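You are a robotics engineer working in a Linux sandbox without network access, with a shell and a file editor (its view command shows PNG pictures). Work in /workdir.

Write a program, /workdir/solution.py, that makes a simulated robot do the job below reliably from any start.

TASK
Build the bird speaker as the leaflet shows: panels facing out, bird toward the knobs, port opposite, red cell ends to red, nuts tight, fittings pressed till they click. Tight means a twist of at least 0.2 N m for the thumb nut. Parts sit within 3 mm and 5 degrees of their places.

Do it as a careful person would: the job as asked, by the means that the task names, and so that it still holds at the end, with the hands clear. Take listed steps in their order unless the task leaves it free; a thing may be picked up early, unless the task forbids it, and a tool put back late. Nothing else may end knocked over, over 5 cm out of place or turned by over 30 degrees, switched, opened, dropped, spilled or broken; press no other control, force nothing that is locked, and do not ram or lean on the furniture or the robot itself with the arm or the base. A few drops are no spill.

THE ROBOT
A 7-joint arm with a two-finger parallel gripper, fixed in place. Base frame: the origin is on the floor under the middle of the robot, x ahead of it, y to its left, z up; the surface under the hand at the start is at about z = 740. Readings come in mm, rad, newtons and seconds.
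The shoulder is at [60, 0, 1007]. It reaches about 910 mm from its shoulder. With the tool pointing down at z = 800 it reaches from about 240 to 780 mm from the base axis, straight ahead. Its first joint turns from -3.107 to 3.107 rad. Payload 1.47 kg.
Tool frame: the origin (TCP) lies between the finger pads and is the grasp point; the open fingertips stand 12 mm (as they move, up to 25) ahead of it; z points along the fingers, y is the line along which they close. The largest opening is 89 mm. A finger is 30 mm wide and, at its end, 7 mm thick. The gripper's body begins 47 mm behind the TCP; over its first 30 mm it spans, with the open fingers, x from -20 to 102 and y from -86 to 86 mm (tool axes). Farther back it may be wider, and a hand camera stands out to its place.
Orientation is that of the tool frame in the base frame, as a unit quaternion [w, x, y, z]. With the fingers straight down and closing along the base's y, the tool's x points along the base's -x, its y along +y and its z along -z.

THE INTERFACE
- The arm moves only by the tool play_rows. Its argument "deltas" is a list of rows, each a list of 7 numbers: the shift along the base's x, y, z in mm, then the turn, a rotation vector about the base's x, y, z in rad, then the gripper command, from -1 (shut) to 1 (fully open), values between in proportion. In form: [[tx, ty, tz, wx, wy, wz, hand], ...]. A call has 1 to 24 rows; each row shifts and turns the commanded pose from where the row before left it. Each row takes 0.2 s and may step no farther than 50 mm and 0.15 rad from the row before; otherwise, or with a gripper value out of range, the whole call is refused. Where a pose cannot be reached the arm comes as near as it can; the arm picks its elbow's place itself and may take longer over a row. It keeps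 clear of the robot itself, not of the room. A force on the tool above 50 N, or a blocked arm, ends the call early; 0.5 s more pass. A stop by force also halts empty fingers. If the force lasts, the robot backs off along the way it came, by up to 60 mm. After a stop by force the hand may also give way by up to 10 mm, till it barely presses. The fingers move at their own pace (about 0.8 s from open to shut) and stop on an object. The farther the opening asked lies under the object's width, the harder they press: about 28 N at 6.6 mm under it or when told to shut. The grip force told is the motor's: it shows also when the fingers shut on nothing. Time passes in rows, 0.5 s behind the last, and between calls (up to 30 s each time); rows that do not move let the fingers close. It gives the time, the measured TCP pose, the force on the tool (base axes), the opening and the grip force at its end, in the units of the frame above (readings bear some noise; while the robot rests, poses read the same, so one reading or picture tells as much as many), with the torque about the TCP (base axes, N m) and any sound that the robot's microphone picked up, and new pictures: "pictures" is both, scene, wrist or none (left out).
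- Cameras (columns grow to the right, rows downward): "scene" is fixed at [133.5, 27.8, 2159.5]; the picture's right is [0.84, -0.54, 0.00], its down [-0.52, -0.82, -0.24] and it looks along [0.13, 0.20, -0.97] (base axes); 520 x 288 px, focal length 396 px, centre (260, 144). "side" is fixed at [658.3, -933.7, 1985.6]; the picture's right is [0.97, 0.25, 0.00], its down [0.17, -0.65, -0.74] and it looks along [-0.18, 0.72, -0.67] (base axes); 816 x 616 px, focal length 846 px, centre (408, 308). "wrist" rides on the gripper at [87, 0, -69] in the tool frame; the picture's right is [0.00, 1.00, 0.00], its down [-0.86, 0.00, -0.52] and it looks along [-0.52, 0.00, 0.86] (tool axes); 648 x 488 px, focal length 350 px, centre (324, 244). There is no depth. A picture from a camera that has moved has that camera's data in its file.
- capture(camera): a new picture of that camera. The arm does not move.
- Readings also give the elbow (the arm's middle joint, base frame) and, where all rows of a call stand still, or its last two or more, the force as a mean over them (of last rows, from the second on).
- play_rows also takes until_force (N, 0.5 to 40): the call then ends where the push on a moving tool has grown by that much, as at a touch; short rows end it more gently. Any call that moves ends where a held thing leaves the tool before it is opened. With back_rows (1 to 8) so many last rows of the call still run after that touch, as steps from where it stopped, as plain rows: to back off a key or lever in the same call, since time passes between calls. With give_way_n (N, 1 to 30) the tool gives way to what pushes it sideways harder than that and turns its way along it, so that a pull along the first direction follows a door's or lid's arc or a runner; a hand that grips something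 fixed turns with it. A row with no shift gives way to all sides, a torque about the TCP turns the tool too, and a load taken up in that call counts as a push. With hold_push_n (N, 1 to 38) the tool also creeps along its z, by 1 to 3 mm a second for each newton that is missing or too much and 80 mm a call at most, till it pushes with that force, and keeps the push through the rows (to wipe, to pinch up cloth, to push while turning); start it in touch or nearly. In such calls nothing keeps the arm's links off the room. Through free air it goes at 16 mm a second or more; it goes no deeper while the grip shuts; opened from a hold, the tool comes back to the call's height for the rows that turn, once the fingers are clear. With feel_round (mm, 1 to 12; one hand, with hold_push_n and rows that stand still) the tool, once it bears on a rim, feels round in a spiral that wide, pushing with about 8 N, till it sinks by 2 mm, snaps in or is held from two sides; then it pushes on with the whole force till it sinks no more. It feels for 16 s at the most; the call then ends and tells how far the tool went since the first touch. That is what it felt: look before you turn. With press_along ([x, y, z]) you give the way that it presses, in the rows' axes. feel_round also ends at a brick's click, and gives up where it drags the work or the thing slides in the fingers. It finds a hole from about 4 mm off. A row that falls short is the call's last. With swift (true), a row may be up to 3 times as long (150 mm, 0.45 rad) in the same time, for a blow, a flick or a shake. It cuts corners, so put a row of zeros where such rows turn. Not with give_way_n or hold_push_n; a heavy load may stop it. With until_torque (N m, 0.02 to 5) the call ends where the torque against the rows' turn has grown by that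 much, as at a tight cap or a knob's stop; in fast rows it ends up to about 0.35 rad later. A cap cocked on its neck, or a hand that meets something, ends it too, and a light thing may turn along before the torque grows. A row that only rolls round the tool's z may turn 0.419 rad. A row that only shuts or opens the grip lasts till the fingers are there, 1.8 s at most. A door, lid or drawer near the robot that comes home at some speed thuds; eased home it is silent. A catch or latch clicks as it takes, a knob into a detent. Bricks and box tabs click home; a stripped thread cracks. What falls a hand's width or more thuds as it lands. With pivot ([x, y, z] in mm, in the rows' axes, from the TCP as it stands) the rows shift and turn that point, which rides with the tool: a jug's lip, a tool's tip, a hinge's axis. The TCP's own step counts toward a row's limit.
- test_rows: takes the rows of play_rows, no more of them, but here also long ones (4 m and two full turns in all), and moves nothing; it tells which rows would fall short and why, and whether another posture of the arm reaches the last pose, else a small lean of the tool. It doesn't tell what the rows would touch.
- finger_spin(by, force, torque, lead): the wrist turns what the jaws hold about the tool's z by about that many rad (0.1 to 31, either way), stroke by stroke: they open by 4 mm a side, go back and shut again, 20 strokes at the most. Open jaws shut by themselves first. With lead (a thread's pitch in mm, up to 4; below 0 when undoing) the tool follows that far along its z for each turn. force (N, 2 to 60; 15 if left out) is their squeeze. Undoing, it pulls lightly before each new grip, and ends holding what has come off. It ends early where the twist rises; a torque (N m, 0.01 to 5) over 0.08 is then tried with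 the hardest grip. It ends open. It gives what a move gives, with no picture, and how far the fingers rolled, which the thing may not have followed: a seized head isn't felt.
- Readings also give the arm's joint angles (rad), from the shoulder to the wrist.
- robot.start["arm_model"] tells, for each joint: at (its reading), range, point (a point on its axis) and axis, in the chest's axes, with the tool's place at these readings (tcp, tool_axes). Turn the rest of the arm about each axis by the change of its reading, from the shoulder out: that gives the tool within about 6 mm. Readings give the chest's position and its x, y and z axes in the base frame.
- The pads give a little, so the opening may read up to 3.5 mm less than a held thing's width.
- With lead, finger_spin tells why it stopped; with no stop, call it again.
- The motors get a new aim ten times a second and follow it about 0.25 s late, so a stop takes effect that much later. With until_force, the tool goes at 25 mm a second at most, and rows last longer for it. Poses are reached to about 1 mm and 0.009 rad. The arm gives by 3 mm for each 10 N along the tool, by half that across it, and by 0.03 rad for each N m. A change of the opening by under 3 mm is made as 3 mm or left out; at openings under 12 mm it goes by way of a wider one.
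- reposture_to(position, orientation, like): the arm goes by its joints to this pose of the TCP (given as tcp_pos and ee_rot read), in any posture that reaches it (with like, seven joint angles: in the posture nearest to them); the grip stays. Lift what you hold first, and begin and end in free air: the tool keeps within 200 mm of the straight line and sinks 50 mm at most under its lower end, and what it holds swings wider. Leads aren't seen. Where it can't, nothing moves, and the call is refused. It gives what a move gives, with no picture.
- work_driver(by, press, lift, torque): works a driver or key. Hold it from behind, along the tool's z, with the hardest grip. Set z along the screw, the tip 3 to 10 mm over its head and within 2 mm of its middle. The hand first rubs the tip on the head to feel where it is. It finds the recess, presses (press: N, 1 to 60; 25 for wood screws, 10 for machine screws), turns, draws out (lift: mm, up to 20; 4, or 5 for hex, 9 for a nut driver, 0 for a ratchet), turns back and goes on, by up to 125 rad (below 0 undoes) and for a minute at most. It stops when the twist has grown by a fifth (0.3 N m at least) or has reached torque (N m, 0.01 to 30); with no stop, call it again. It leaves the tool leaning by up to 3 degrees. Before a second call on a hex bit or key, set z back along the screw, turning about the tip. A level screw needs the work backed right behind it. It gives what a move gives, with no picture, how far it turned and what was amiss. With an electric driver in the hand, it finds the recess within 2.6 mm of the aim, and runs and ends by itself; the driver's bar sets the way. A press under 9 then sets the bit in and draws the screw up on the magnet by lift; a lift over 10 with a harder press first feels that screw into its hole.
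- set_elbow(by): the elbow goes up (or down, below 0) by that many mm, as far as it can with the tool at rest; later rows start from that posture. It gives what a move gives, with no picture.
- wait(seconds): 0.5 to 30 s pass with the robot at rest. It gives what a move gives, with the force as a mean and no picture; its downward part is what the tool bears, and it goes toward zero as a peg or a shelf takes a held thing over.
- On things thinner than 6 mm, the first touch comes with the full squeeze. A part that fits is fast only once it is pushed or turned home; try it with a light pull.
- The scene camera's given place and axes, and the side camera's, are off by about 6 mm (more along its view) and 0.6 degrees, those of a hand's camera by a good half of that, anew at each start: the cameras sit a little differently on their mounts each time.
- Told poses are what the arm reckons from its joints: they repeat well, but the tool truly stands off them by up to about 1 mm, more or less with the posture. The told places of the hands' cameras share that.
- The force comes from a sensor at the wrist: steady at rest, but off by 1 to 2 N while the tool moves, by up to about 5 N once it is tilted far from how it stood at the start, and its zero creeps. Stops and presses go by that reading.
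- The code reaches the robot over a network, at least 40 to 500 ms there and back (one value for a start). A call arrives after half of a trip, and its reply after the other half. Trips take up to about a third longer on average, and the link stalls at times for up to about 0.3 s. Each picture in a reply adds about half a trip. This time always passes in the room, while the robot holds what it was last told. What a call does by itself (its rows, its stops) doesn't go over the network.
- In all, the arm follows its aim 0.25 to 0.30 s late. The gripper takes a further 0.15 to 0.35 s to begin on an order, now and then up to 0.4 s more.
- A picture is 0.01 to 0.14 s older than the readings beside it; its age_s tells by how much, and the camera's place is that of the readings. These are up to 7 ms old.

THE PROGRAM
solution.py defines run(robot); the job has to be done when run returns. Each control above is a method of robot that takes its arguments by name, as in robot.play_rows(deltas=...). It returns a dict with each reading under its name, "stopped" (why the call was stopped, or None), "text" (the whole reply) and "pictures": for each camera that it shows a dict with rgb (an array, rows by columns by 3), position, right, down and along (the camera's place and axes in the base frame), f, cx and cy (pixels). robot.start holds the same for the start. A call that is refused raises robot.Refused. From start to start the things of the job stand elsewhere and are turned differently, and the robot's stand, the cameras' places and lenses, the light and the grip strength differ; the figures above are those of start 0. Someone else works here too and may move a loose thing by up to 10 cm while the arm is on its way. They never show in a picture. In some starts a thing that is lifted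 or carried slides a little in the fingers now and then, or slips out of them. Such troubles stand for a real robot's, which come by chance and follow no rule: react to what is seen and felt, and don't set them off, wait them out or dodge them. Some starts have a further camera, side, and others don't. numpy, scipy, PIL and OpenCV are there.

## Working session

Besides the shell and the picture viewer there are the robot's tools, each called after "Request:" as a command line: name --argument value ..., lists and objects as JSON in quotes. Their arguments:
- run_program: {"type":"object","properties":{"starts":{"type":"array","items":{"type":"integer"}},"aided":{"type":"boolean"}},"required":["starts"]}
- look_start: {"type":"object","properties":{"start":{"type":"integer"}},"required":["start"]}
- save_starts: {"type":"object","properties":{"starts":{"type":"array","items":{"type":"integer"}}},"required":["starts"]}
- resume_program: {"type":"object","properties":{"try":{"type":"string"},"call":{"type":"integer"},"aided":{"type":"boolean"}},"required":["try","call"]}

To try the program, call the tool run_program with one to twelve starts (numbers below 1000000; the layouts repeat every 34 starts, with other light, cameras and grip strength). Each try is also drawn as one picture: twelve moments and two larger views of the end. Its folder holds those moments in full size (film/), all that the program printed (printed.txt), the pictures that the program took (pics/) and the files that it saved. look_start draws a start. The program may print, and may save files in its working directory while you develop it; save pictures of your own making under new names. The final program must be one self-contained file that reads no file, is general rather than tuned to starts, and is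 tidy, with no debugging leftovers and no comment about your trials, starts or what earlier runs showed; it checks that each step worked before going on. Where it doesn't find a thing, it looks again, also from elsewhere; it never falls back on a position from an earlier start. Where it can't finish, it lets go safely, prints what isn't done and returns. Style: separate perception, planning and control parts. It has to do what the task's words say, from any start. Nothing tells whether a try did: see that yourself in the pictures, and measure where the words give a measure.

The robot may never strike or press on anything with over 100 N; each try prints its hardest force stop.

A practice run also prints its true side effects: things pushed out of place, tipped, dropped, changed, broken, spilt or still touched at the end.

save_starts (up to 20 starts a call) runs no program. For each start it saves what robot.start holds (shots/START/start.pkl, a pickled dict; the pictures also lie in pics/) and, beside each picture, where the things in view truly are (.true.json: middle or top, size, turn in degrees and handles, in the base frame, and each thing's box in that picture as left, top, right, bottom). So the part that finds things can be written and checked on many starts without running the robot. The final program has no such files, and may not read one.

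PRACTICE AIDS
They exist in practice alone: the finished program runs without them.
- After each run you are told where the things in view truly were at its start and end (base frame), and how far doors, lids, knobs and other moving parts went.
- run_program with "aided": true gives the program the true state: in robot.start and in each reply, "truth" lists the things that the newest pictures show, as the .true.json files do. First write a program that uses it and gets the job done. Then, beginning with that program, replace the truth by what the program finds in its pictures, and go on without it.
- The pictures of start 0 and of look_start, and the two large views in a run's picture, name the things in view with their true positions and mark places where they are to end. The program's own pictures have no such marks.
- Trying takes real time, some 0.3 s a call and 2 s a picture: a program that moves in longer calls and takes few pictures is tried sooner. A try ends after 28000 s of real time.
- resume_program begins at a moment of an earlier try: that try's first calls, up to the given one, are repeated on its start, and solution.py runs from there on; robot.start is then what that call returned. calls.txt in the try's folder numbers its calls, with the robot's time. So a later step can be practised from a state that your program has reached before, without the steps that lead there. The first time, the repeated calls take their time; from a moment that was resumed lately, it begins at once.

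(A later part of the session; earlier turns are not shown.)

```bash
cd /workdir && cat src/c_fit.py src/d_search.py
```

```text
# =============================================================================
# Perception: fitting shapes to pictures
# =============================================================================


def camera_pose(picture):
    told = np.eye(4)
    told[:3] = np.column_stack([picture[key] for key in ("right", "down", "along", "position")])
    return pose(told[:3, 3], turn_of(told))


class View:
    """One picture of the hand's camera. The mount is the correction to the camera's told pose."""

    def __init__(self, picture, opening, mount):
        self.smooth = cv2.GaussianBlur(picture["rgb"].astype(np.float32), (0, 0), 0.7)
        self.size = np.array(self.smooth.shape[1::-1])
        self.focal = picture["f"]
        self.centre = np.array([picture["cx"], picture["cy"]]) - 0.5
        self.told = camera_pose(picture)
        self.tool = self.told @ inverse(CAMERA)
        self.opening = opening
        self.mount = mount
        self.carried = []       # shapes that ride with the tool and hide the bench, with their poses in it
        self.likenesses = {}

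    @property
    def camera(self):
        return self.told @ self.mount

    @property
    def eye(self):
        return self.camera[:3, 3]

    def project(self, points):
        local = carry(inverse(self.camera), points)
        return self.centre + self.focal * local[..., :2] / np.maximum(local[..., 2:], 1.0)

    def sample(self, image, pixels):
        pixels = pixels.astype(np.float32)
        return cv2.remap(image, pixels[..., 0], pixels[..., 1], cv2.INTER_LINEAR, borderMode=cv2.BORDER_REPLICATE)

    def lookup(self, image, points):
        pixels = np.clip(self.project(points) + 0.5, 0, self.size - 1).astype(int)
        return image[pixels[..., 1], pixels[..., 0]]

    def covered(self, shape, frame):
        """The pixels that a thing takes up."""
        mask = np.zeros(self.size[::-1], np.uint8)
        for piece in shape.pieces:
            pixels = np.clip(self.project(carry(frame, piece)), -5000, 5000)
            cv2.fillConvexPoly(mask, cv2.convexHull(np.round(pixels).astype(np.int32)), 1)
        return cv2.dilate(mask, np.ones((3, 3), np.uint8)) > 0

    def clear(self):
        """The pixels that show neither the fingers, nor what they carry, nor the picture's border."""
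        clear = np.pad(np.ones(self.size[::-1] - 10, bool), 5)
        for shape, held in [(finger_shape(round(self.opening)), np.eye(4)), *self.carried]:
            clear &= ~self.covered(shape, self.tool @ held)
        return clear

    def sees(self, points, others=()):
        """Which points lie in the picture, hidden neither by the fingers nor by the other things."""
        seen = self.lookup(self.clear, points)
        for shape, frame in others:
            back = inverse(frame)
            seen[seen] = ~shape.hides(carry(back, self.eye), carry(back, points[seen]), 0.8)
        return seen

    def tones(self):
        """Each pixel's colour against the bench's wood, which takes out exposure and colour cast."""
        logs = np.log(self.smooth + 8)
        tones = np.dstack([logs[..., 0], logs[..., 0] - logs[..., 1], logs[..., 1] - logs[..., 2]])
        lit = tones[::4, ::4][tones[::4, ::4, 0] > 4.6]
        wood = np.array([5.2, 0.23, 0.31])
        for width in (0.1, 0.07, 0.05, 0.04):
            alike = lit[norm(lit[:, 1:] - wood[1:]) < width]
            if len(alike) > 200:
                wood = np.median(alike, axis=0)
        return tones - wood.astype(np.float32)

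    def grain(self):
        """Each pixel's edge strength, 0 to 1, as a vector at twice the angle of the edge's normal."""
        scale = 8 * np.sqrt(self.smooth.mean(axis=2, keepdims=True) + 20)
        right, down = (cv2.Sobel(self.smooth, cv2.CV_32F, *order) / scale for order in ((1, 0), (0, 1)))
        doubled = np.dstack([(right ** 2 - down ** 2).sum(axis=2), (2 * right * down).sum(axis=2)])
        return cv2.GaussianBlur(doubled / (norm(doubled)[..., None] + 0.2), (0, 0), 1.0)

    def likeness(self, colour):
        """How well each pixel has the colour, 0 to 1."""
        if colour not in self.likenesses:
            misses = [np.maximum(np.abs(self.tones - spans.mean(axis=1)) - np.ptp(spans, axis=1) / 2, 0)
                      for spans in np.float32(COLOURS[colour])]
            self.likenesses[colour] = np.max([np.exp(-np.square(miss) @ np.float32([70, 800, 500])) for miss in misses], axis=0)
        return self.likenesses[colour]


def visible_edges(view, shape, frame, others):
    """The shape's edge points and directions that the view shows, in the shape's own frame."""
    eye = carry(inverse(frame), view.eye)
    points, tangents = shape.edges_from(eye)
    keep = ~shape.hides(eye, points, -0.15) & (norm(np.cross(unit(points - eye), tangents)) > 0.25)
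    keep[keep] = view.sees(carry(frame, points[keep]), others)
    return points[keep], tangents[keep]


def edge_normals(view, frame, points, tangents):
    pixels = view.project(carry(frame, points))
    along = unit(view.project(carry(frame, points + 0.1 * tangents)) - pixels)
    return pixels, along, along[:, ::-1] * (1, -1)


def match_edges(view, frame, points, tangents, reach):
    """Looks across each edge for a step in colour. Gives its offset in pixels and its strength, 0 to 1."""
    pixels, along, across = edge_normals(view, frame, points, tangents)
    span = np.ceil(2.2 * reach) + 1.5
    offsets = np.arange(-span, span + 0.1, 0.5)
    lines = pixels[:, None] + offsets[None, :, None] * across[:, None]
    colour = sum(view.sample(view.smooth, lines + k * along[:, None]) for k in (-1.5, 0, 1.5)) / 3
    step = norm(colour[:, 2:] - colour[:, :-2]) / np.sqrt(colour[:, 1:-1].mean(axis=2) + 20)
    left, middle, right = step[:, :-2], step[:, 1:-1], step[:, 2:]
    strength = np.where((middle > left) & (middle >= right), middle ** 2 / (middle ** 2 + 0.6 ** 2), 0)
    offset = offsets[2:-2] + 0.25 * (right - left) / np.maximum(2 * middle - left - right, 1e-6)
    offset = np.where(strength > 0, offset, 0)
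    best = np.argmax(strength * np.sqrt(middle) * np.exp(-0.5 * (offset / reach) ** 2), axis=1)
    rows = np.arange(len(points))
    return offset[rows, best], strength[rows, best], across


def edge_equations(view, frame, points, tangents, reach):
    """For each edge point: how far off it is in the picture, how surely so, and how that
    changes with a twist of the frame (six numbers) and of the camera (six more)."""
    offsets, strengths, across = match_edges(view, frame, points, tangents, reach)
    to_camera = inverse(view.camera) @ frame
    local = carry(to_camera, points)
    slope = np.c_[across, -(across * local[:, :2]).sum(axis=1) / local[:, 2]] * (view.focal / local[:, 2:])
    in_frame = slope @ to_camera[:3, :3]
    return np.c_[offsets, strengths, in_frame, np.cross(points, in_frame), -slope, -np.cross(local, slope)]


def robust_step(equations, spread, moved, reach):
    """The twist that best meets the equations, with little regard for stray edges."""
    offsets, strengths, rows = equations[:, 0], equations[:, 1], equations[:, 2:2 + len(spread)]
    prior, change = 1 / np.square(spread), np.zeros(len(spread))
    for _ in range(3):
        weights = 0.5 * strengths / (1 + ((offsets - rows @ change) / (0.8 * reach)) ** 2) ** 2
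        change = np.linalg.solve(rows.T @ (rows * weights[:, None]) + np.diag(prior),
                                 rows.T @ (weights * offsets) - prior * moved)
    return change


def narrowing(reach):
    return np.r_[np.geomspace(max(reach, 0.8), 0.8, 8), 0.8, 0.8]


@dataclass
class Fit:
    frame: np.ndarray
    support: float      # the share of the visible edges that the pictures confirm


def fit_shape(views, shape, guess, spread, others=(), reach=3.0, pivot=np.eye(4)):
    """Moves the shape till its edges lie on those in the views.

    spread tells how far the guess may be off, as a twist about the pivot, a frame on the shape."""
    frame, back = guess @ pivot, inverse(pivot)
    for turn, scale in enumerate(narrowing(reach)):
        if turn % 4 == 0:
            edges = [(view, *visible_edges(view, shape, frame @ back, others)) for view in views]
            edges = [(view, carry(back, points), tangents @ back[:3, :3].T) for view, points, tangents in edges if len(points)]
        if not edges:
            return Fit(guess, 0.0)
        equations = np.vstack([edge_equations(view, frame, points, tangents, scale) for view, points, tangents in edges])
        change = robust_step(equations, spread, twist_of(inverse(guess @ pivot) @ frame), scale)
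        frame = frame @ pose(change[:3], change[3:])
    return Fit(frame @ back, np.sum(equations[:, 1] * np.exp(-0.5 * (equations[:, 0] / 0.9) ** 2)) / (len(equations) + 5))


def fit_mount(views, shape, guess, reach):
    """Corrects the camera's mount, which the views share, by the fingertips and by a level thing in view."""
    frame, mount = guess, views[0].mount
    for scale in narrowing(reach):
        equations = []
        for view in views:
            points, tangents = visible_edges(view, shape, frame, ())
            if len(points):
                equations.append(edge_equations(view, frame, points, tangents, scale))
            fingers = edge_equations(view, view.tool, *fingertip_edges(view.opening), 2 * scale)
            equations.append(fingers * np.r_[0.5, 8, [0] * 6, [0.5] * 6])
        change = robust_step(np.vstack(equations), np.array([8, 8, 3, 1e-4, 1e-4, 0.05, 4, 4, 4, 0.015, 0.015, 0.015]),
                             np.r_[twist_of(inverse(guess) @ frame), twist_of(mount)], scale)
        frame = frame @ pose(change[:3], change[3:6])
        mount[:] = mount @ pose(change[6:9], change[9:])
    return frame


# =============================================================================
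# Perception: finding things
# =============================================================================

PLAIN_BACK = 0.022  # a panel's back shows less relief than this


def halo(points, width):
    """Points that ring the given ones round, at their top and at their foot."""
    angle = spaced(24)
    spokes = np.c_[np.cos(angle), np.sin(angle)]
    hull = cv2.convexHull((points[:, None, :2] + width * spokes).reshape(-1, 2).astype(np.float32))[:, 0]
    hull = np.vstack([hull, hull[:1]])
    run = np.r_[0, np.cumsum(norm(np.diff(hull, axis=0)))]
    ring = np.column_stack([np.interp(angle / (2 * np.pi) * run[-1], run, line) for line in hull.T])
    return np.vstack([np.c_[ring, np.full(len(ring), z)] for z in (points[:, 2].max(), points[:, 2].min())])


def colour_share(views, maps, points):
    """How well sets of points show a colour, over all the views that see them."""
    found, seen = 0.0, 0.1 * points.shape[-2]
    for view, likeness in zip(views, maps):
        values = view.lookup(np.dstack([likeness * view.clear, view.clear]), points).sum(axis=-2)
        found, seen = found + values[..., 0], seen + values[..., 1]
    return found / seen


def colour_guesses(views, kind, rest, near, radius):
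    """Poses at which the kind, resting so, has its colours and its surroundings don't; the best first."""
    step = np.clip(kind.radius / 14, 3, 10)
    paint = [([view.likeness(colour) for view in views], carry(rest, points)) for colour, points in kind.paint]
    anchor = paint[0][1][0] * (1, 1, 0)
    ticks = np.arange(-radius, radius, step)
    grid = np.stack(np.meshgrid(ticks, ticks, [0.0]), -1).reshape(-1, 3)
    grid = grid[norm(grid) < radius] + (near[0], near[1], 0) + anchor
    grid = grid[colour_share(views, paint[0][0], (grid + paint[0][1][0] - anchor)[:, None]) > 0.3]
    upright = rest[2, 2] > 0.9 or rest[2, 2] < -0.9
    repeats = kind.symmetry * kind.guises if upright else 1
    yaws = np.arange(0, 2 * np.pi / repeats, step / kind.radius) if repeats else [0.0]
    ring = halo(carry(rest, kind.shape.skin), 1.5 * step)
    guesses = []
    for yaw in yaws:
        turn = flat(0, 0, 0, yaw)
        origins = grid - carry(turn, anchor)
        origins = origins[colour_share(views, paint[0][0], origins[:, None] + carry(turn, paint[0][1][1::5])) > 0.4]
        inside = [colour_share(views, maps, origins[:, None] + carry(turn, points)) for maps, points in paint]
        outside = colour_share(views, paint[0][0], origins[:, None] + carry(turn, ring))
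        scores = np.prod(inside, axis=0) ** (1 / len(paint)) - 0.8 * outside
        guesses.append(np.c_[scores, origins[:, :2], np.full(len(scores), yaw)])
    guesses = np.vstack(guesses)
    guesses = guesses[guesses[:, 0] > 0.2]
    while len(guesses):
        score, x, y, yaw = guesses[np.argmax(guesses[:, 0])]
        yield score, flat(x, y, 0, yaw) @ rest
        guesses = guesses[norm(guesses[:, 1:3] - (x, y)) > 0.7 * kind.radius]


def edge_share(views, shape, frame, others, shifts=np.zeros((1, 3))):
    """How well the shape's edges meet edges in the views, for each of the shifts."""
    met, count = np.zeros(len(shifts)), 5
    for view in views:
        points, tangents = visible_edges(view, shape, frame, others)
        points, tangents = points[::1 + len(points) // 150], tangents[::1 + len(points) // 150]
        right, down = edge_normals(view, frame, points, tangents)[2].T
        grain = view.lookup(view.grain, shifts[:, None] + carry(frame, points))
        met += grain[..., 0] @ (right ** 2 - down ** 2) + grain[..., 1] @ (2 * right * down)
        count += len(points)
    return met / count


def edge_guesses(views, shape, guess, others, yaws, radius=12.0):
    """Poses round a guess, turned by the yaws, at which the shape's edges show; the best first."""
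    ticks = np.arange(-radius, radius + 0.1, 2.0)
    shifts = np.stack(np.meshgrid(ticks, ticks, [0.0]), -1).reshape(-1, 3)
    frames = [turned(guess, yaw) for yaw in yaws]
    shares = np.array([edge_share(views, shape, frame, others, shifts) for frame in frames])
    best = shares.max(axis=1)
    peaks = np.flatnonzero((best >= np.roll(best, 1)) & (best >= np.roll(best, -1)))
    return [shifted(frames[peak], shifts[np.argmax(shares[peak])]) for peak in peaks[np.argsort(-best[peaks])]]


def fit_resting(views, kind, guess, others, shift, turn):
    """Fits a thing that rests as in the guess, but may be off by so much."""
    spread = [shift, shift, 0.3, kind.leans[0] + 1e-4, kind.leans[1] + 1e-4, turn if kind.symmetry else 1e-4]
    return fit_shape(views, kind.shape, guess, spread, others, reach=max(0.7 * shift, 3))


def guise_shares(views, kind, frame, others):
    """How well each of the look-alike turns of a thing agrees with the views."""
    return np.array([edge_share(views, kind.telltale, frame @ flat(0, 0, 0, yaw), others)[0] for yaw in spaced(kind.guises)])


def overlaps(shape, frame, others):
    return any(np.mean(other.gap_to(carry(inverse(place) @ frame, shape.skin)) < 0.5) > 0.15
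               for other, place in around(frame, others, 300))


def find(views, kind, rest, near, radius, count=1, others=()):
    """Up to so many things of a kind within the radius, each with its certainty; the most certain first."""
    found = []
    for score, guess in itertools.islice(colour_guesses(views, kind, rest, near, radius), count + 3):
        if overlaps(kind.shape, guess, others):
            continue
        close = around(guess, others, 250)
        starts = edge_guesses(views, kind.shape, guess, close, spaced(48))[:2] if kind.guises > 1 else [guess]
        fit = max((fit_resting(views, kind, start, close, 5 + kind.radius / 20, 0.1) for start in starts),
                  key=lambda fit: fit.support)
        if kind.guises > 1:
            yaw = spaced(kind.guises)[np.argmax(guise_shares(views, kind, fit.frame, close))]
            fit = fit_resting(views, kind, fit.frame @ flat(0, 0, 0, yaw), close, 1.0, 0.03)
        found.append((score * fit.support, fit.frame))
    chosen = []
    for certainty, frame in sorted(found, key=lambda entry: -entry[0]):
        if not overlaps(kind.shape, frame, [(kind.shape, place) for _, place in chosen]):
            chosen.append((certainty, frame))
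    return chosen[:count]


def read_panel(view, frame):
    """How much relief the near side of a panel shows, and which one it is."""
    radius, angle = np.meshgrid(np.arange(4.0, 35, 2), spaced(96))
    disc = np.dstack([radius * np.cos(angle), np.full(radius.shape, -5.5), 47 + radius * np.sin(angle)])
    readings = []
    for x, z in itertools.product(range(-4, 5), range(-8, 9)):
        light = np.log(view.sample(view.smooth, view.project(carry(frame, disc + (x, 0, z)))).mean(axis=2) + 8)
        waves = np.square(np.abs(np.fft.rfft(light[:, 4:], axis=0)) / len(light)).mean(axis=1)
        readings.append((np.sqrt(waves[3:].sum()), np.median(light[:, 11:]) - np.median(light[:, :7]),
                         (waves[8] + waves[16]) / waves[3:].sum()))
    relief, dark_middle, eightfold = np.transpose(readings)
    note("panel", relief.min(), dark_middle.max(), eightfold.max())
    return relief.min(), "port" if dark_middle.max() > 0.5 else "rosette" if eightfold.max() > 0.27 else "bird"
```

```bash
cd /workdir && cat src/e_scene.py src/f_plan.py
```

```text
# =============================================================================
# Perception: what is known of the bench
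# =============================================================================

BORNE_OUT = 0.42    # the least merit of a fit that is believed


@dataclass(eq=False)
class Thing:
    kind: Kind
    frame: np.ndarray
    face: str = ""
    shape: Shape = None     # with all that is built on it

    def __post_init__(self):
        self.shape = self.shape or self.kind.shape

    @property
    def top(self):
        return carry(self.frame, self.shape.skin)[:, 2].max()


class Scene:
    """The plinth with all that is built on it, the leaflet, the trays and the loose parts."""

    def __init__(self):
        self.bench = 740.0
        self.plinth = None
        self.leaflet = None
        self.trays = []
        self.loose = []
        self.slots = []
        self.to_do = leaflet_steps()

    def build(self, step):
        self.to_do.remove(step)
        self.plinth.shape = Shape().add(self.plinth.shape, np.eye(4)).add(step.kind.shape, step.seat)

    def obstacles(self, without=None):
        things = (self.plinth, self.leaflet, *self.trays, *self.loose)
        return [(thing.shape, thing.frame) for thing in things if thing and thing is not without]

    def rest(self, kind):
        return flat(0, 0, self.bench + kind.stands)

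    def all_of(self, *kinds):
        return [thing for thing in self.loose if thing.kind in kinds]

    def missing(self, kind):
        return sum(step.kind is kind for step in self.to_do) - len(self.all_of(kind))

    def calibrate(self, views):
        """Finds how the camera sits on its mount, and the bench's height, from views round the plinth."""
        for reach in (7, 3, 2):
            self.plinth.frame = fit_mount(views, PLINTH.shape, self.plinth.frame, reach)
        self.bench = self.plinth.frame[2, 3]
        return min(fit_shape([view], PLINTH.shape, self.plinth.frame, [1e-4] * 6, reach=1).support for view in views)

    def read_holders(self, views):
        """Turns each cell's seat so that its red end comes to the holder's red end."""
        reds = [view.likeness("red") for view in views]
        for step in (step for step in self.to_do if step.kind is CELL):
            seats = twins(SLOT, step.seat)
            shares = [colour_share(views, reds, carry(self.plinth.frame @ seat, HOLDER_END)) for seat in seats]
            note("holder", *shares)
            step.seat = seats[np.argmax(shares)]

    def locate(self, views, kinds, near, radius):
        """Looks anew for all the parts of these kinds that are not known to be elsewhere."""
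        before = [thing for thing in self.all_of(*kinds) if norm(thing.frame[:2, 3] - near[:2]) < radius - 15]
        self.loose = [thing for thing in self.loose if thing not in before]
        for kind in kinds:
            count = self.missing(kind)
            for certainty, frame in find(views, kind, self.rest(kind), near, radius, count, self.obstacles()) if count > 0 else ():
                note("found", kind.name, certainty, frame[:3, 3])
                if certainty > (0.2 if kind.guises > 1 else 0.28):
                    self.loose.append(Thing(kind, frame))

    def locate_tray(self, views, parts):
        """Looks for the rim round some parts. The first of them lies square in the tray."""
        places = np.array([part.frame[:2, 3] for part in parts])
        guess = flat(*(places.min(axis=0) + places.max(axis=0)) / 2, self.bench, yaw_of(parts[0].frame))
        yaws = np.add.outer((0, np.pi / 2), np.linspace(-0.08, 0.08, 9)).ravel()
        others = [(part.shape, part.frame) for part in parts]
        fit = fit_resting(views, TRAY, edge_guesses(views, TRAY.shape, guess, others, yaws, 36)[0], others, 2, 0.02)
        note("tray", fit.support, twist_of(inverse(parts[0].frame) @ fit.frame))
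        if fit.support > 0.35:
            self.trays = [tray for tray in self.trays if distance(tray.frame, fit.frame) > 200] + [Thing(TRAY, fit.frame)]

    def follow(self, host, views, load=(), lost=False):
        """Updates the pose of the plinth or of a slot, which may have slid. Tells whether the views confirm it."""
        guess, spread = host.frame, [3, 3, 0.3, 1e-4, 1e-4, 0.02]
        others = around(guess, [*self.obstacles(without=host), *load], 300)
        fit = fit_shape(views, host.shape, guess, spread, others)
        if lost or fit.support < 0.55:
            guess = edge_guesses(views, host.shape, guess, others, np.linspace(-0.15, 0.15, 15), 16)[0]
            fit = max(fit, fit_shape(views, host.shape, guess, spread, others), key=lambda fit: fit.support)
        note(host.kind.name, fit.support, twist_of(inverse(host.frame) @ fit.frame))
        if fit.support > 0.45:
            host.frame = shifted(fit.frame, (self.bench + host.kind.stands - fit.frame[2, 3]) * Z)
        return fit.support > 0.45

    def refit(self, thing, views):
        """Updates a loose part's pose from close views. Tells whether they confirm it."""
        kind, others = thing.kind, around(thing.frame, self.obstacles(without=thing), 300)
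        fit = fit_resting(views, kind, thing.frame, others, 6, 0.06)
        if kind.guises > 1:
            shares = guise_shares(views, kind, fit.frame, others)
            if shares.max() > shares[0] + 0.05:
                note("guises", shares)
                guess = fit.frame @ flat(0, 0, 0, spaced(len(shares))[np.argmax(shares)])
                fit = fit_resting(views, kind, guess, others, 1.0, 0.03)
        rest = flat(0, 0, thing.frame[2, 3])
        for _, frame in find(views, kind, rest, thing.frame[:3, 3], 25, others=others):
            if kind is PANEL:
                frame = min(twins(SLOT, frame), key=lambda twin: angle_between(twin, thing.frame))
            afresh = fit_resting(views, kind, frame, others, 1.0, 0.03)
            trace("afresh", merit(views, kind, fit), merit(views, kind, afresh), twist_of(inverse(fit.frame) @ afresh.frame))
            if merit(views, kind, afresh) > merit(views, kind, fit) + 0.1:
                note("afresh", merit(views, kind, fit), merit(views, kind, afresh))
                fit = afresh
        note("spot", fit.support, paint_share(views, kind, fit.frame), twist_of(inverse(thing.frame) @ fit.frame))
        show("spot", views, [(kind.shape, fit.frame)])
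        if merit(views, kind, fit) < BORNE_OUT:
            return False
        thing.frame = fit.frame
        return True

    def fit_on_seat(self, views, step):
        """Where a part is that should lie on its seat, or at least over it; None if it isn't there."""
        place, shape, others = self.plinth.frame @ step.seat, step.kind.shape, self.obstacles()
        heights = np.arange(0, step.mouth + 6, 2.0)
        best = heights[np.argmax(edge_share(views, shape, place, others, np.outer(heights, Z)))]
        fit = max((fit_shape(views, shape, shifted(place, height * Z), [0.4, 0.4, 2, 0.015, 0.015, 0.02], others)
                   for height in {0.0, best}), key=lambda fit: fit.support)
        note("seated", fit.support, paint_share(views, step.kind, fit.frame), twist_of(inverse(place) @ fit.frame))
        show("seated", views, [(shape, fit.frame), (self.plinth.shape, self.plinth.frame)])
        return fit.frame if merit(views, step.kind, fit) >= BORNE_OUT else None


def paint_share(views, kind, frame):
    return min(colour_share(views, [view.likeness(colour) for view in views], carry(frame, points)) for colour, points in kind.paint)


def merit(views, kind, fit):
    """How well edges and colours together bear a fit out."""
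    paint = paint_share(views, kind, fit.frame)
    return fit.support * (0.5 + paint) if paint > 0.12 and fit.support > 0.3 else 0.0


def fit_held(view, kind, held, grip):
    """Where a part lies in the hand: it shifts and turns between the pads, but hardly across them."""
    pads = pose((0, 0, finger_length(grip.width) - 5))
    slides = np.stack(np.meshgrid(np.arange(-10.0, 11), 0.0, np.arange(-10.0, 11)), -1).reshape(-1, 3) @ view.tool[:3, :3].T
    frames = [view.tool @ pads @ pose(turn=swing * Y) @ inverse(pads) @ held for swing in np.linspace(-0.3, 0.3, 13)]
    shares = np.array([edge_share([view], kind.shape, frame, (), slides) for frame in frames])
    swing, slide = np.unravel_index(np.argmax(shares), shares.shape)
    stayed, slid = (fit_shape([view], kind.shape, guess, [1.0, 0.6, 0.4, 0.004, 0.012, 0.004], pivot=inverse(held) @ pads)
                    for guess in (view.tool @ held, shifted(frames[swing], slides[slide])))
    note("  stayed/slid", stayed.support, slid.support, twist_of(inverse(pads) @ inverse(view.tool) @ slid.frame @ inverse(held) @ pads))
    fit = slid if slid.support > stayed.support + 0.06 else stayed
    return Fit(inverse(view.tool) @ fit.frame, fit.support)


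# =============================================================================
# Planning: what the arm can reach, where it can pass and how it takes a part
# =============================================================================

SHOULDER = np.array([60.0, 0.0, 1007.0])
EASY_STRETCH, FULL_STRETCH, FULL_ROLL = 615.0, 641.0, 2.93
HEADROOM = 162.0    # above this height over the bench the way is free
BRUSH = 1.5         # the hand's shape is drawn so much too large


def wrist_of(tool):
    """The wrist's distance from the shoulder, and the last joint's angle."""
    axis = tool[:3, 2]
    flange = tool[:3, 3] - 247 * axis
    forearm = np.r_[unit(flange[:2] - SHOULDER[:2]), -0.35]
    outward = unit(forearm - axis * (forearm @ axis))
    roll = np.arctan2(-outward @ tool[:3, 1], outward @ tool[:3, 0])
    return norm(flange - 76 * outward - SHOULDER), roll


def strain(tool):
    """How awkward a pose is for the arm; infinite where it is out of reach."""
    stretch, roll = wrist_of(tool)
    if not 180 < stretch < FULL_STRETCH or abs(roll) > FULL_ROLL:
        return np.inf
    return 0.08 * roll ** 2 + 5 * max(0.0, abs(roll) - 2.5) + max(0.0, stretch - 605) / 15


def bearing(frame):
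    return np.arctan2(*(frame[1::-1, 3] - SHOULDER[1::-1]))


def heading_and_lean(tool, roll):
    """Splits a tool's turn into one about the vertical, counted as the last joint does, and a lean."""
    normal = np.cross(-Z, tool[:3, 2])
    lean = unit(normal) * np.arctan2(norm(normal), -tool[2, 2])
    straight = bearing(tool) - roll
    return straight + wrap(yaw_of(pose(turn=-lean) @ tool) - straight), lean


def glide(start, goal, roll, stride):
    """Poses along a straight line that turn the way round which the last joint allows."""
    heading, lean = heading_and_lean(start, roll)
    last_heading, last_lean = heading_and_lean(goal, wrist_of(goal)[1])
    turn = np.hypot(last_heading - heading, norm(last_lean - lean))
    count = int(np.ceil(max(distance(start, goal) / stride, turn / 0.12, 1)))
    return [pose(start[:3, 3] + k * (goal - start)[:3, 3], lean + k * (last_lean - lean))
            @ flat(0, 0, 0, heading + k * (last_heading - heading)) @ DOWNWARD
            for k in np.arange(1, count + 1) / count]


def climb(tool, rise):
    """Poses that go straight up, and in toward the base where the arm's reach ends."""
    poses, inward = [], np.r_[unit(SHOULDER[:2] - tool[:2, 3]), 0]
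    count = int(np.ceil(max(rise, 0) / 20))
    for _ in range(count):
        tool = shifted(tool, rise / count * Z)
        while wrist_of(tool)[0] > FULL_STRETCH + 2:
            tool = shifted(tool, inward)
        poses.append(tool)
    return poses


def lowest(tool, load):
    """The height of the lowest point of the hand and of what it holds."""
    points = [carry(tool, hand_shape(round(FULL_OPENING / 2)).skin)]
    points += [carry(tool @ held, shape.skin) for shape, held in load]
    return np.vstack(points)[:, 2].min()


def gap_between(shape, frame, obstacles, limit=12.0):
    for other, place in obstacles:
        relative = inverse(place) @ frame
        limit = other.least_gap(carry(relative, shape.skin), limit)
        limit = shape.least_gap(carry(inverse(relative), other.skin), limit)
    return limit


def visit_cost(tool, grip, opening, part, obstacles, bench):
    """What it costs to come down to a pose, to open or shut there, and to leave with or without the part."""
    hand, held = hand_shape(round(opening)), inverse(grip.tool)
    if carry(tool, hand_shape(round(grip.width)).skin)[:, 2].min() < bench + 1:
        return np.inf
    obstacles = [(shape, frame) for shape, frame in obstacles if distance(frame, tool) < 480]
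    gap = gap_between(hand, tool, obstacles)
    for above in climb(tool, bench + HEADROOM - lowest(tool, [(part, held)])):
        if gap < -BRUSH:
            break
        gap = gap_between(hand, above, obstacles, gap)
        if norm(above[:2, 3] - tool[:2, 3]) > 0.5:
            gap = gap_between(part, above @ held, obstacles, gap) if above[2, 3] > tool[2, 3] + 25 else -np.inf
    return np.inf if gap < -BRUSH else 3 * (1 - gap / 12) ** 2 + 4 * max(0.0, 1 - gap)


def twins(kind, frame):
    """The poses in which a part looks as it does in this one."""
    return [frame @ flat(0, 0, 0, yaw) for yaw in spaced(kind.symmetry or 24)]


@dataclass
class Transfer:
    grip: Grip
    goal: np.ndarray
    cost: float


def plan_transfer(kind, frame, goals, obstacles, bench, grips):
    """The cheapest grip that takes the part from its pose to one of the goals, or None."""
    strains, visits = {}, {}

    def cached(table, tool, work):
        key = tuple(np.round(tool[:3].ravel() + 1e-4, 2))
        if key not in table:
            table[key] = work()
        return table[key]

    options = []
    for grip in grips:
        taking = grip.cost + strain(frame @ grip.tool)
        for goal in goals if np.isfinite(taking) else ():
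            tool = goal @ grip.tool
            options.append(Transfer(grip, goal, taking + cached(strains, tool, lambda: strain(tool))))
    best = Transfer(None, None, np.inf)
    for option in sorted(options, key=lambda option: option.cost):
        grip = option.grip
        for tool, opening in ((frame @ grip.tool, grip.coming), (option.goal @ grip.tool, grip.going)):
            if option.cost < best.cost:
                option.cost += cached(visits, tool, lambda: visit_cost(tool, grip, opening, kind.shape, obstacles, bench))
        if option.cost < best.cost:
            best = option
    return best if best.grip else None


def straight(grips):
    """The grips that bear a push."""
    return [grip for grip in grips if grip.cost < 1]


def plan_pick(scene, parts, goals, grips):
    """Of several like parts, the one that is easiest to take to one of the goals, or None."""
    plans = [(plan_transfer(part.kind, part.frame, goals, scene.obstacles(without=part), scene.bench, grips), part) for part in parts]
    return min(((plan.cost, part) for plan, part in plans if plan), key=lambda entry: entry[0], default=(None, None))[1]


def plan_goal(scene, kind, grip, held, goals):
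    """The goal to which a part is best brought as it lies in the hand, or None."""
    grip = replace(grip, tool=inverse(held))
    costs = [strain(goal @ grip.tool) for goal in goals]
    costs = [cost + visit_cost(goal @ grip.tool, grip, grip.going, kind.shape, scene.obstacles(), scene.bench)
             if np.isfinite(cost) else cost for cost, goal in zip(costs, goals)]
    return goals[np.argmin(costs)] if np.isfinite(min(costs, default=np.inf)) else None


def plan_press(scene, kind, frame):
    """How the fingertips best press on a part in its place."""
    plan = plan_transfer(kind, frame, [frame], scene.obstacles(), scene.bench, kind.presses)
    return plan and plan.grip


def plan_parking(scene, panels, goals):
    """A panel, and an emptied slot from which a straight grip can take it on; or None."""
    for slot in sorted(scene.slots, key=lambda slot: norm(slot.frame[:2, 3] - SHOULDER[:2])):
        seats = [seat for seat in twins(SLOT, np.eye(4))
                 if plan_transfer(PANEL, slot.frame @ seat, goals, scene.obstacles(), scene.bench, straight(PANEL.grips))]
        panel = plan_pick(scene, panels, [slot.frame @ seat for seat in seats], PANEL.grips)
        if panel:
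            return panel, slot, seats
    return None


def plan_plinth_place(scene):
    """A place close by at which the arm reaches all the nuts with ease; None if the plinth stands so."""
    tools = [step.seat @ flat(0, 0, step.mouth) @ NUT.grips[0].tool for step in scene.to_do if step.kind is NUT]
    start = scene.plinth.frame

    def overreach(frame):
        return max(max(wrist_of(frame @ tool)[0] for tool in tools) - EASY_STRETCH, 0.0)

    if not tools or overreach(start) < 8:
        return None
    options = []
    for way, slant, yaw in itertools.product((20, 30, 40), both_ways(0.4), both_ways(0.12, 0.24, 0.36)):
        toward = bearing(start) + np.pi + slant
        frame = turned(shifted(start, (way * np.cos(toward), way * np.sin(toward), 0)), yaw)
        options.append((overreach(frame) + 0.1 * way + 15 * abs(yaw) + abs(slant), frame))
    others = scene.obstacles(without=scene.plinth)
    room = min(gap_between(scene.plinth.shape, start, others), 8)
    return next((frame for _, frame in sorted(options, key=lambda option: option[0])
                 if gap_between(scene.plinth.shape, frame, others) >= room), None)


def viewpoint(scene, target, eye, present, load, heading=None):
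    """A pose that puts the camera at the eye, or as near as the arm can, with the target well in view."""
    inward = np.r_[unit(SHOULDER[:2] - eye[:2]), 0]
    headings = spaced(24) if heading is None else heading + np.array(both_ways(0.2, 0.4))
    for retreat in np.arange(0, 400, 20):
        place, options = eye + retreat * inward, []
        for yaw, pitch in itertools.product(headings, np.arange(-0.3, 0.95, 0.15)):
            tool = flat(0, 0, 0, yaw) @ DOWNWARD @ pose(turn=pitch * Y)
            tool[:3, 3] = place - carry(tool, CAMERA[:3, 3])
            right, down, along = carry(inverse(tool @ CAMERA), target)
            aside = np.hypot(right / along, down / along + 0.12)
            if along > 0 and aside < 0.3:
                cost = strain(tool) + 4 * aside + abs(pitch) + 0.3 * angle_between(tool, present)
                options.append((cost, tool))
        for cost, tool in sorted(options, key=lambda option: option[0]):
            if (np.isfinite(cost) and lowest(tool, load) > scene.bench + HEADROOM
                    and gap_between(hand_shape(round(FULL_OPENING)), tool, scene.obstacles(), 25) >= 25):
                return tool
        eye = eye + 5 * Z
    return None
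```

```bash
cd /workdir && cat src/g_arm.py src/h_look.py dev/wrap.py dev/build.py dev/lg.sh dev/tr.sh
```

```text
# =============================================================================
# Control: the arm and the gripper
# =============================================================================


class Setback(Exception):
    """Something did not go as planned; the step can be tried again, after a new look at the place."""

    def __init__(self, reason, place=None):
        super().__init__(reason)
        self.place = place


class Arm:
    """Moves the tool between poses, and keeps its newest readings."""

    def __init__(self, robot):
        self.robot = robot
        self.mount = np.eye(4)
        self.offsets = []
        self.hand = 1.0
        self.clicks = 0
        self.tare = np.zeros(3)
        self._read(robot.start)
        self.aim = self.tool

    def _read(self, reply):
        self.reply = reply
        self.opening = reply["width"]
        self.force = np.array(reply["force"]) - self.tare
        self.roll = reply["joint angles"][6]
        self.clicks += "snap" in reply["text"] or "click" in reply["text"]
        picture = (reply.get("pictures") or {}).get("wrist")
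        if picture:
            self.view = View(picture, self.opening, self.mount)
            self.tool = self.view.tool
            self.offsets.append(self.tool[:3, 3] - reply["tcp_pos"])
        else:
            turn = Rotation.from_quat(np.roll(reply["ee_rot"], -1)).as_rotvec()
            self.tool = pose(reply["tcp_pos"] + np.median(self.offsets, axis=0), turn)

    def play(self, poses, **options):
        """Runs through the poses, one to a row. Tells whether it came to their end."""
        poses = list(poses)
        while poses:
            part, poses = poses[:24], poses[24:]
            rows = [[*(b - a)[:3, 3].tolist(), *turn_of(b @ inverse(a)).tolist(), self.hand]
                    for a, b in zip([self.aim] + part, part)]
            self._read(self.robot.play_rows(deltas=rows, **{
                key: value for key, value in options.items() if key != "pictures" or not poses}))
            self.aim = part[-1]
            if self.reply["stopped"] or distance(self.aim, self.tool) > 2.5 + norm(self.force) * 0.35:
                self.aim = self.tool
            if self.reply["stopped"]:
                return False
        return True

    def _rows_through(self, waypoints, stride):
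        poses, start, roll = [], self.aim, self.roll
        for waypoint in waypoints:
            poses += glide(start, waypoint, roll, stride)
            start, roll = waypoint, wrist_of(waypoint)[1]
        return poses

    def move(self, waypoints, stride=40.0, look=False):
        """Goes through free air."""
        poses = self._rows_through(waypoints, stride)
        poses.append(poses[-1] if poses else self.aim)
        if not self.play(poses, **({"pictures": "wrist"} if look else {})):
            raise Setback("the arm was stopped: " + self.reply["stopped"])
        miss = twist_of(inverse(self.aim) @ self.tool)
        self.aim = self.aim @ pose(0.5 * miss[:3], 0.3 * miss[3:])

    def look(self):
        self.move([], look=True)
        return self.view

    def feel(self, waypoints, force, stride=5.0, **options):
        """Goes slowly till something pushes back with the force. Tells whether the way was free."""
        return self.play(self._rows_through(waypoints, stride), until_force=float(force), **options)

    def settle(self, goal, point=(0, 0, 0), within=0.3):
        """Brings a point that rides with the tool to its goal; the joints take their aims in steps."""
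        for attempt in range(8):
            self.move([goal], stride=20)
            miss = carry(goal, point) - carry(self.tool, point)
            if norm(miss[:2]) < within + 0.06 * attempt and abs(miss[2]) < 1:
                break
        if norm(miss) > 2.5:
            raise Setback("the arm does not get to its place")
        self.tare = self.tare + self.force
        self.force = np.zeros(3)

    def press(self, force, depth):
        """Pushes straight down, harder and harder, till something clicks or the force or the depth is reached."""
        start, clicks = self.tool, self.clicks
        outward = np.r_[unit(start[:2, 3] - SHOULDER[:2]), 0]
        for _ in range(24):
            goal = force if self.clicks == clicks else 7.0
            if self.force[2] > goal - 1.5 or self.tool[2, 3] < start[2, 3] - depth:
                break
            sideways = (0.6 * (start - self.tool)[:3, 3] + 0.1 * self.force) * (1, 1, 0)
            deeper = np.clip(0.3 * (goal - self.force[2]), 0.5, 1.8)
            if not self.play([shifted(self.aim, sideways - deeper * (Z + 0.3 * outward))] * 2):
                break
            trace("push", twist_of(self.tool)[:3] - twist_of(start)[:3], self.force, self.clicks)

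    def relax(self):
        """Takes the load off the tool, so that it does not spring when it lets go."""
        for _ in range(5):
            if norm(self.force) < 4:
                break
            outward = np.r_[unit(self.tool[:2, 3] - SHOULDER[:2]), 0]
            back = 0.25 * (self.force[2] - 2) * (Z + 0.3 * outward) + 0.12 * self.force * (1, 1, 0)
            self.play([shifted(self.aim, back)] * 2)

    def feel_round(self, radius):
        self.play([self.aim] * 4, hold_push_n=8.0, press_along=[0, 0, -1], feel_round=float(radius))
        self.aim = shifted(self.tool, -self.force * (0.15, 0.15, 0.3))

    def rub(self, radius, turn, point):
        """Slides in a small spiral, out and in again, under a light push."""
        phase = np.arange(1, 25) / 24
        sizes, angles = np.sin(np.pi * phase), 6 * np.pi * phase
        centre = carry(self.aim, point)
        rows = [flat(*(centre + radius * size * np.array([np.cos(angle), np.sin(angle), 0])), turn * size * np.sin(0.7 * angle))
                @ shifted(self.aim, -centre) for size, angle in zip(sizes, angles)]
        self.play(rows, hold_push_n=4.0, press_along=[0, 0, -1])
        self.aim = shifted(self.tool, -self.force * (0.15, 0.15, 0.3))

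    def set_hand(self, opening):
        """The fingers go to this opening during the next move."""
        self.hand = float(np.clip(2 * opening / FULL_OPENING - 1, -1, 1))

    def open_to(self, opening):
        self.set_hand(opening)
        self.play([self.aim] * 2)

    def straighten_elbow(self):
        """Takes the posture with the elbow upright, from which the wrist turns equally far both ways."""
        turn = np.roll(Rotation.from_matrix(self.tool[:3, :3]).as_quat(), 1)
        like = [float(bearing(self.tool)), -0.3, 0, 2.1, 0, 1.35, float(wrist_of(self.tool)[1])]
        try:
            self._read(self.robot.reposture_to(position=list(self.reply["tcp_pos"]), orientation=turn.tolist(), like=like))
        except self.robot.Refused:
            return
        self.aim = self.tool

    def spin(self, angle, **options):
        """Turns what is between the fingers. Tells how far they rolled, and whether the twist stopped them."""
        self._read(self.robot.finger_spin(by=float(angle), **options))
        self.aim = self.tool
        self.set_hand(self.opening)
        rolled = re.search(r"fingers rolled: (-?[\d.]+)", self.reply["text"])
        return abs(float(rolled[1])) if rolled else 0.0, "twist" in (self.reply["stopped"] or "")


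# =============================================================================
# Control: looking about
# =============================================================================


@dataclass
class Hold:
    part: Thing
    grip: Grip
    held: np.ndarray    # the part's pose in the tool's frame
    tries: int = 0      # how often it has been aimed at its seat


class Lookout:
    """Carries the hand over the bench, and takes the pictures from which the scene is known."""

    def __init__(self, robot):
        self.arm = Arm(robot)
        self.scene = Scene()
        self.hold = None
        self.stock_in_doubt = False

    @property
    def load(self):
        return [(self.hold.part.shape, self.hold.held)] if self.hold else []

    def way_up(self, tool):
        return climb(tool, self.scene.bench + HEADROOM - lowest(tool, self.load))

    def travel(self, goal, look=False):
        """Goes up into free air, across, and down to the goal."""
        arm = self.arm
        if norm((goal - arm.aim)[:2, 3]) < 10 and angle_between(goal, arm.aim) < 0.1:
            arm.move([goal], look=look)
        else:
            arm.move([*self.way_up(arm.aim), *self.way_up(goal)[::-1], goal], look=look)

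    def look_at(self, target, eye, heading=None):
        tool = viewpoint(self.scene, target, eye, self.arm.tool, self.load, heading)
        if tool is None:
            raise Setback("no view of the place can be had")
        self.travel(tool, look=True)
        self.arm.view.carried = self.load
        return self.arm.view

    def overlook(self, direction, radius, height):
        spoke = np.array([np.cos(direction), np.sin(direction), 0])
        foot = SHOULDER * (1, 1, 0) + self.scene.bench * Z
        return self.look_at(foot + radius * spoke, foot + (radius - 70) * spoke + height * Z, heading=direction)

    def look_round(self, place, height, twist=0.0):
        """Views from three sides of a place at this height over the bench."""
        target = np.r_[place[:2], self.scene.bench + height]
        toward = np.arctan2(*(SHOULDER - target)[1::-1]) + twist
        eyes = [target + (130 * np.cos(toward + turn), 130 * np.sin(toward + turn), 300) for turn in (-1.9, 0, 1.9)]
        return [self.look_at(target, eye) for eye in eyes]

    def sweep(self):
        """Views of the bench to both sides of the plinth."""
        frame = self.scene.plinth.frame
        radius = norm(frame[:2, 3] - SHOULDER[:2]) + 70
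        return [self.overlook(bearing(frame) + side, radius, 400) for side in (-0.4, 0.4)]

    def find_plinth(self):
        """Looks from high up, in one direction after the other. Gives the view that shows the plinth."""
        scene = self.scene
        first = bearing(scene.plinth.frame if scene.plinth else self.arm.tool)
        for turn in (0, 0.4, -0.4, 0.9, -0.9, 1.5, -1.5):
            view = self.overlook(first + turn, 570, 520)
            middle = SHOULDER + 570 * np.array([np.cos(first + turn), np.sin(first + turn), 0])
            shape = scene.plinth.shape if scene.plinth else PLINTH.shape
            for certainty, frame in find([view], replace(PLINTH, shape=shape), scene.rest(PLINTH), middle, 400):
                note("plinth found", certainty, frame[:3, 3])
                if certainty > 0.15:
                    scene.plinth = scene.plinth or Thing(PLINTH, frame)
                    scene.plinth.frame = frame
                    return view
        raise Setback("the plinth is not to be seen")

    def calibrate(self, wide):
        scene, views = self.scene, [wide]
        centre, middle = scene.plinth.frame[:3, 3], bearing(scene.plinth.frame)
        for turn, height, pitch in ((2.2, 200, 0), (0.8, 270, 0.35), (-0.8, 210, -0.2), (-2.2, 270, 0.2)):
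            tool = flat(*centre[:2], scene.bench + height, middle + turn) @ DOWNWARD
            self.travel(tool @ pose((0, 0, height - 40), pitch * Y) @ pose((0, 0, 40 - height)), look=True)
            views.append(self.arm.view)
        support = scene.calibrate(views)
        note("calibration", support, twist_of(self.arm.mount), scene.bench)
        if support < 0.4:
            self.arm.mount[:] = np.eye(4)
            raise Setback("the views of the plinth disagree")
        scene.read_holders(views[1:])

    def survey(self):
        arm, scene = self.arm, self.scene
        arm.move(climb(arm.aim, scene.bench + 350 - arm.aim[2, 3]))
        arm.move([flat(340, 290, scene.bench + 360, 0.8) @ DOWNWARD])
        arm.straighten_elbow()
        views = [self.find_plinth()]
        self.calibrate(views[0])
        views += self.sweep()
        centre = scene.plinth.frame[:3, 3]
        for _, frame in find(views, LEAFLET, scene.rest(LEAFLET), centre, 400):
            scene.leaflet = Thing(LEAFLET, frame)
        for kinds, height in ((FITTINGS, 20), (CASE, 60)):
            scene.locate(views, [kind for kind in kinds if kind is not CARD], centre, 520)
            if not scene.all_of(*kinds):
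                raise Setback("a tray is not to be seen")
            places = np.array([thing.frame[:2, 3] for thing in scene.all_of(*kinds)])
            middle = np.mean(np.percentile(places, (15, 85), axis=0), axis=0)
            scene.loose = [thing for thing in scene.loose if thing.kind not in kinds]
            close = self.look_round(middle, height)
            scene.locate(close, kinds, middle, 280)
            if scene.all_of(kinds[0]):
                scene.locate_tray(close, scene.all_of(*kinds))
        self.take_stock()
        show("survey", views, scene.obstacles(), False)

    def inspect(self, place, twist=0.0):
        self.scene.locate(self.look_round(place, 35, twist), PARTS, place, 160)

    def take_stock(self):
        """Looks for the parts that are not accounted for: over the whole bench, then closely where they may be."""
        scene, self.stock_in_doubt = self.scene, False
        for twist in (0.5, -0.5):
            lacking = [kind for kind in PARTS if scene.missing(kind) > 0]
            note("lacking", [kind.name for kind in lacking])
            if not lacking:
                return
            frame = scene.plinth.frame
            views = [self.overlook(bearing(frame) + side + 0.2 * twist, radius, 380)
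                     for side, radius in ((-0.7, 560), (-0.3, 720), (0, 450), (0.3, 720), (0.7, 560))]
            for kind in lacking:
                hints = find(views, kind, scene.rest(kind), frame[:3, 3], 600, scene.missing(kind) + 1, scene.obstacles())
                for certainty, hint in hints:
                    note("hint", kind.name, certainty, hint[:3, 3])
                    if scene.missing(kind) > 0:
                        self.inspect(hint[:3, 3], twist)

    def find_slot(self, slot):
        view = self.look_at(slot.frame[:3, 3], carry(slot.frame, (0, -40, 260)))
        if not self.scene.follow(slot, [view], lost=True):
            self.scene.slots.remove(slot)
            raise Setback("the emptied slot is not to be seen")

    def name_panels(self):
        """Reads each panel's relief, from the side that faces the robot first."""
        for panel in self.scene.all_of(PANEL):
            if panel.face:
                continue
            readings = []
            for frame in sorted(twins(SLOT, panel.frame), key=lambda frame: frame[:2, 1] @ (SHOULDER - frame[:3, 3])[:2]):
                view = self.look_at(carry(frame, (0, 0, 55)), carry(frame, (0, -170, 260)))
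                panel.frame = frame
                if not self.scene.refit(panel, [view]):
                    raise Setback("a panel is not where it was seen", frame[:3, 3])
                readings.append((*read_panel(view, panel.frame), panel.frame))
                if readings[-1][0] > PLAIN_BACK:
                    break
            _, panel.face, panel.frame = max(readings, key=lambda reading: reading[0])


# ---- development harness ----
import pickle, base64, traceback
np.set_printoptions(suppress=True, linewidth=250, precision=2)
_log = open("log.txt", "w"); _n = [0]; _k = [0]
_KINDS = {k.name: k for k in (PLINTH, LEAFLET, TRAY, SLOT, CELL, CARD, POST, PANEL, BOARD, NUT, SPEAKER, GRILLE, KNOB)}
def _fmt(a):
    if isinstance(a, (float, np.floating)): return "%.2f" % a
    if isinstance(a, np.ndarray) and a.shape == (6,): return "[%.1f %.1f %.1f | %.0f %.0f %.0f]" % (*a[:3], *(1000 * a[3:]))
    return str(a).replace("\n", " ")
def note(*a): print(_n[0], *map(_fmt, a), file=_log, flush=True)
def show(name, views, items, crop=True):
    for view in views:
        s = 2
        im = cv2.resize(view.rgb, None, fx=s, fy=s, interpolation=cv2.INTER_CUBIC)
        for shape, frame in items:
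            P, T = visible_edges(view, shape, frame, [o for o in items if o[1] is not frame])
            for u, v in (view.project(carry(frame, P)) + .5) * s - .5: im[int(round(v)):int(round(v)) + 2, int(round(u)):int(round(u)) + 2] = (0, 255, 0)
        _k[0] += 1
        cv2.imwrite("o_%04d_%03d_%s.jpg" % (view.call, _k[0], name), im[..., ::-1], [1, 85])
_vi = View.__init__
def _vinit(self, picture, opening, mount): _vi(self, picture, opening, mount); self.rgb = picture["rgb"]; self.call = _n[0]
View.__init__ = _vinit
_tr = open("trace.txt", "w")
def trace(*a): print(_n[0], *map(_fmt, a), file=_tr, flush=True)
def state(b, name, target):
    arm = b.arm
    note(name, twist_of(inverse(target.frame) @ arm.tool @ b.hold.held), np.round(arm.force, 1), "c%d" % arm.clicks, "w%.1f" % arm.opening,
         *[line[:60].replace("stopped in row", "row") for line in arm.reply["text"].split("\n") if not re.match(r"(t:|tcp_pos|ee_rot|force|mean force|moment|width|grip_force|joint|elbow|chest|strokes)", line)])
def _state(b):
    th = lambda t: t and dict(kind=t.kind.name, frame=t.frame, face=t.face)
    s = b.scene
    return dict(call=_n[0], mount=b.arm.mount, offsets=b.arm.offsets, hand=b.arm.hand, aim=b.arm.aim, tare=b.arm.tare, bench=s.bench, plinth=th(s.plinth), leaflet=th(s.leaflet),
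                loose=[th(t) for t in s.loose], trays=[th(t) for t in s.trays], slots=[th(t) for t in s.slots], built=20 - len(s.to_do))
_states = []
def checkpoint(b, step):
    _states.append(pickle.loads(pickle.dumps(_state(b)))); pickle.dump(_states, open("states.pkl", "wb"))
    note("=====", 20 - len(b.scene.to_do), step.name, "t", b.arm.reply["t"])
    if 20 - len(b.scene.to_do) >= STOP: raise SystemExit
def _restore(b, st):
    th = lambda d: d and Thing(**dict(d, kind=_KINDS[d["kind"]]))
    s = b.scene; _n[0] = st["call"]
    b.arm.mount[:] = st["mount"]; b.arm.offsets = list(st["offsets"]); b.arm.hand = st["hand"]; b.arm.aim = st["aim"]; b.arm.tare = st.get("tare", np.zeros(3))
    s.bench = st["bench"]; s.plinth = th(st["plinth"]); s.leaflet = th(st["leaflet"])
    for k in ("loose", "trays", "slots"): setattr(s, k, [th(d) for d in st.get(k, [])])
    for step in s.to_do[:st["built"]]: s.build(step)
class _Robot:
    def __init__(self, robot): self._r = robot; self.start = robot.start; self.Refused = robot.Refused; self.calls = open("replies.txt", "w"); self.pics = {}
    def __getattr__(self, name):
        def call(**k):
            _n[0] += 1
            o = getattr(self._r, name)(**k)
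            p = (o.get("pictures") or {}).get("wrist")
            if p: self.pics[_n[0]] = o["width"]; pickle.dump(self.pics, open("widths.pkl", "wb"))
            rows = k.pop("deltas", None)
            print(_n[0], name, k, "" if rows is None else "%d rows %s hand %.2f" % (len(rows), np.sum(rows, 0)[:6], rows[-1][6]), "->", o["text"].replace("\n", " | ")[:900],
                  *([[(t["name"][:9], *t.get("centre", ()), t.get("yaw"), t.get("tilt")) for t in o["truth"]]] if o.get("truth") else []), file=self.calls, flush=True)
            return o
        return call
def run(robot):
    if STATE and not robot.start.get("pictures"): robot.start["pictures"] = robot.capture(camera="wrist")["pictures"]
    b = Builder(_Robot(robot))
    if STATE: _restore(b, pickle.loads(base64.b64decode(STATE)))
    try: b.run()
    except SystemExit: pass
    except Exception: note(traceback.format_exc()); print(traceback.format_exc()[-160:])
    print("built", 20 - len(b.scene.to_do))
import sys,glob,pickle,base64,argparse
a=argparse.ArgumentParser(); a.add_argument('--run'); a.add_argument('--step',type=int); a.add_argument('--stop',type=int,default=99); a.add_argument('--extra'); a=a.parse_args()
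s=''.join(open(f).read() for f in sorted(glob.glob('/workdir/src/[a-y]_*.py')))+open('/workdir/dev/wrap.py').read()
st=''
if a.run:
    S=[x for x in pickle.load(open(glob.glob(f'/workdir/runs/{a.run}*/states.pkl')[0],'rb')) if x['built']==a.step][0]
    st=base64.b64encode(pickle.dumps(S)).decode(); print('resume at call',S['call'])
s+=f'\nSTATE={st!r}\nSTOP={a.stop}\n'
if a.extra: s+=open(a.extra).read()
open('/workdir/solution.py','w').write(s); compile(s,'s','exec')
#!/bin/bash
# lg.sh RUN FROM TO : compact log
awk -v a=${2:-0} -v b=${3:-99999} '$1>=a && $1<=b' /workdir/runs/$1*/log.txt | grep -v "^[0-9]* found" | sed -e "s/stopped in row [0-9]*: the force on the tool changed by as much as was asked.*/TOUCH/; s/ None \[\]//; s/'mean force: [^']*',* *//; s/  */ /g; s/clicks /c/; s/, / /g" | cut -c1-${W:-210}
#!/bin/bash
awk -v a=${2:-0} -v b=${3:-99999} '$1>=a && $1<=b' /workdir/runs/$1*/trace.txt | cut -c1-70 | awk '{printf "%s; ", $0} END {print ""}' | sed 's/push //g; s/  */ /g; s/\[ /[/g'
```

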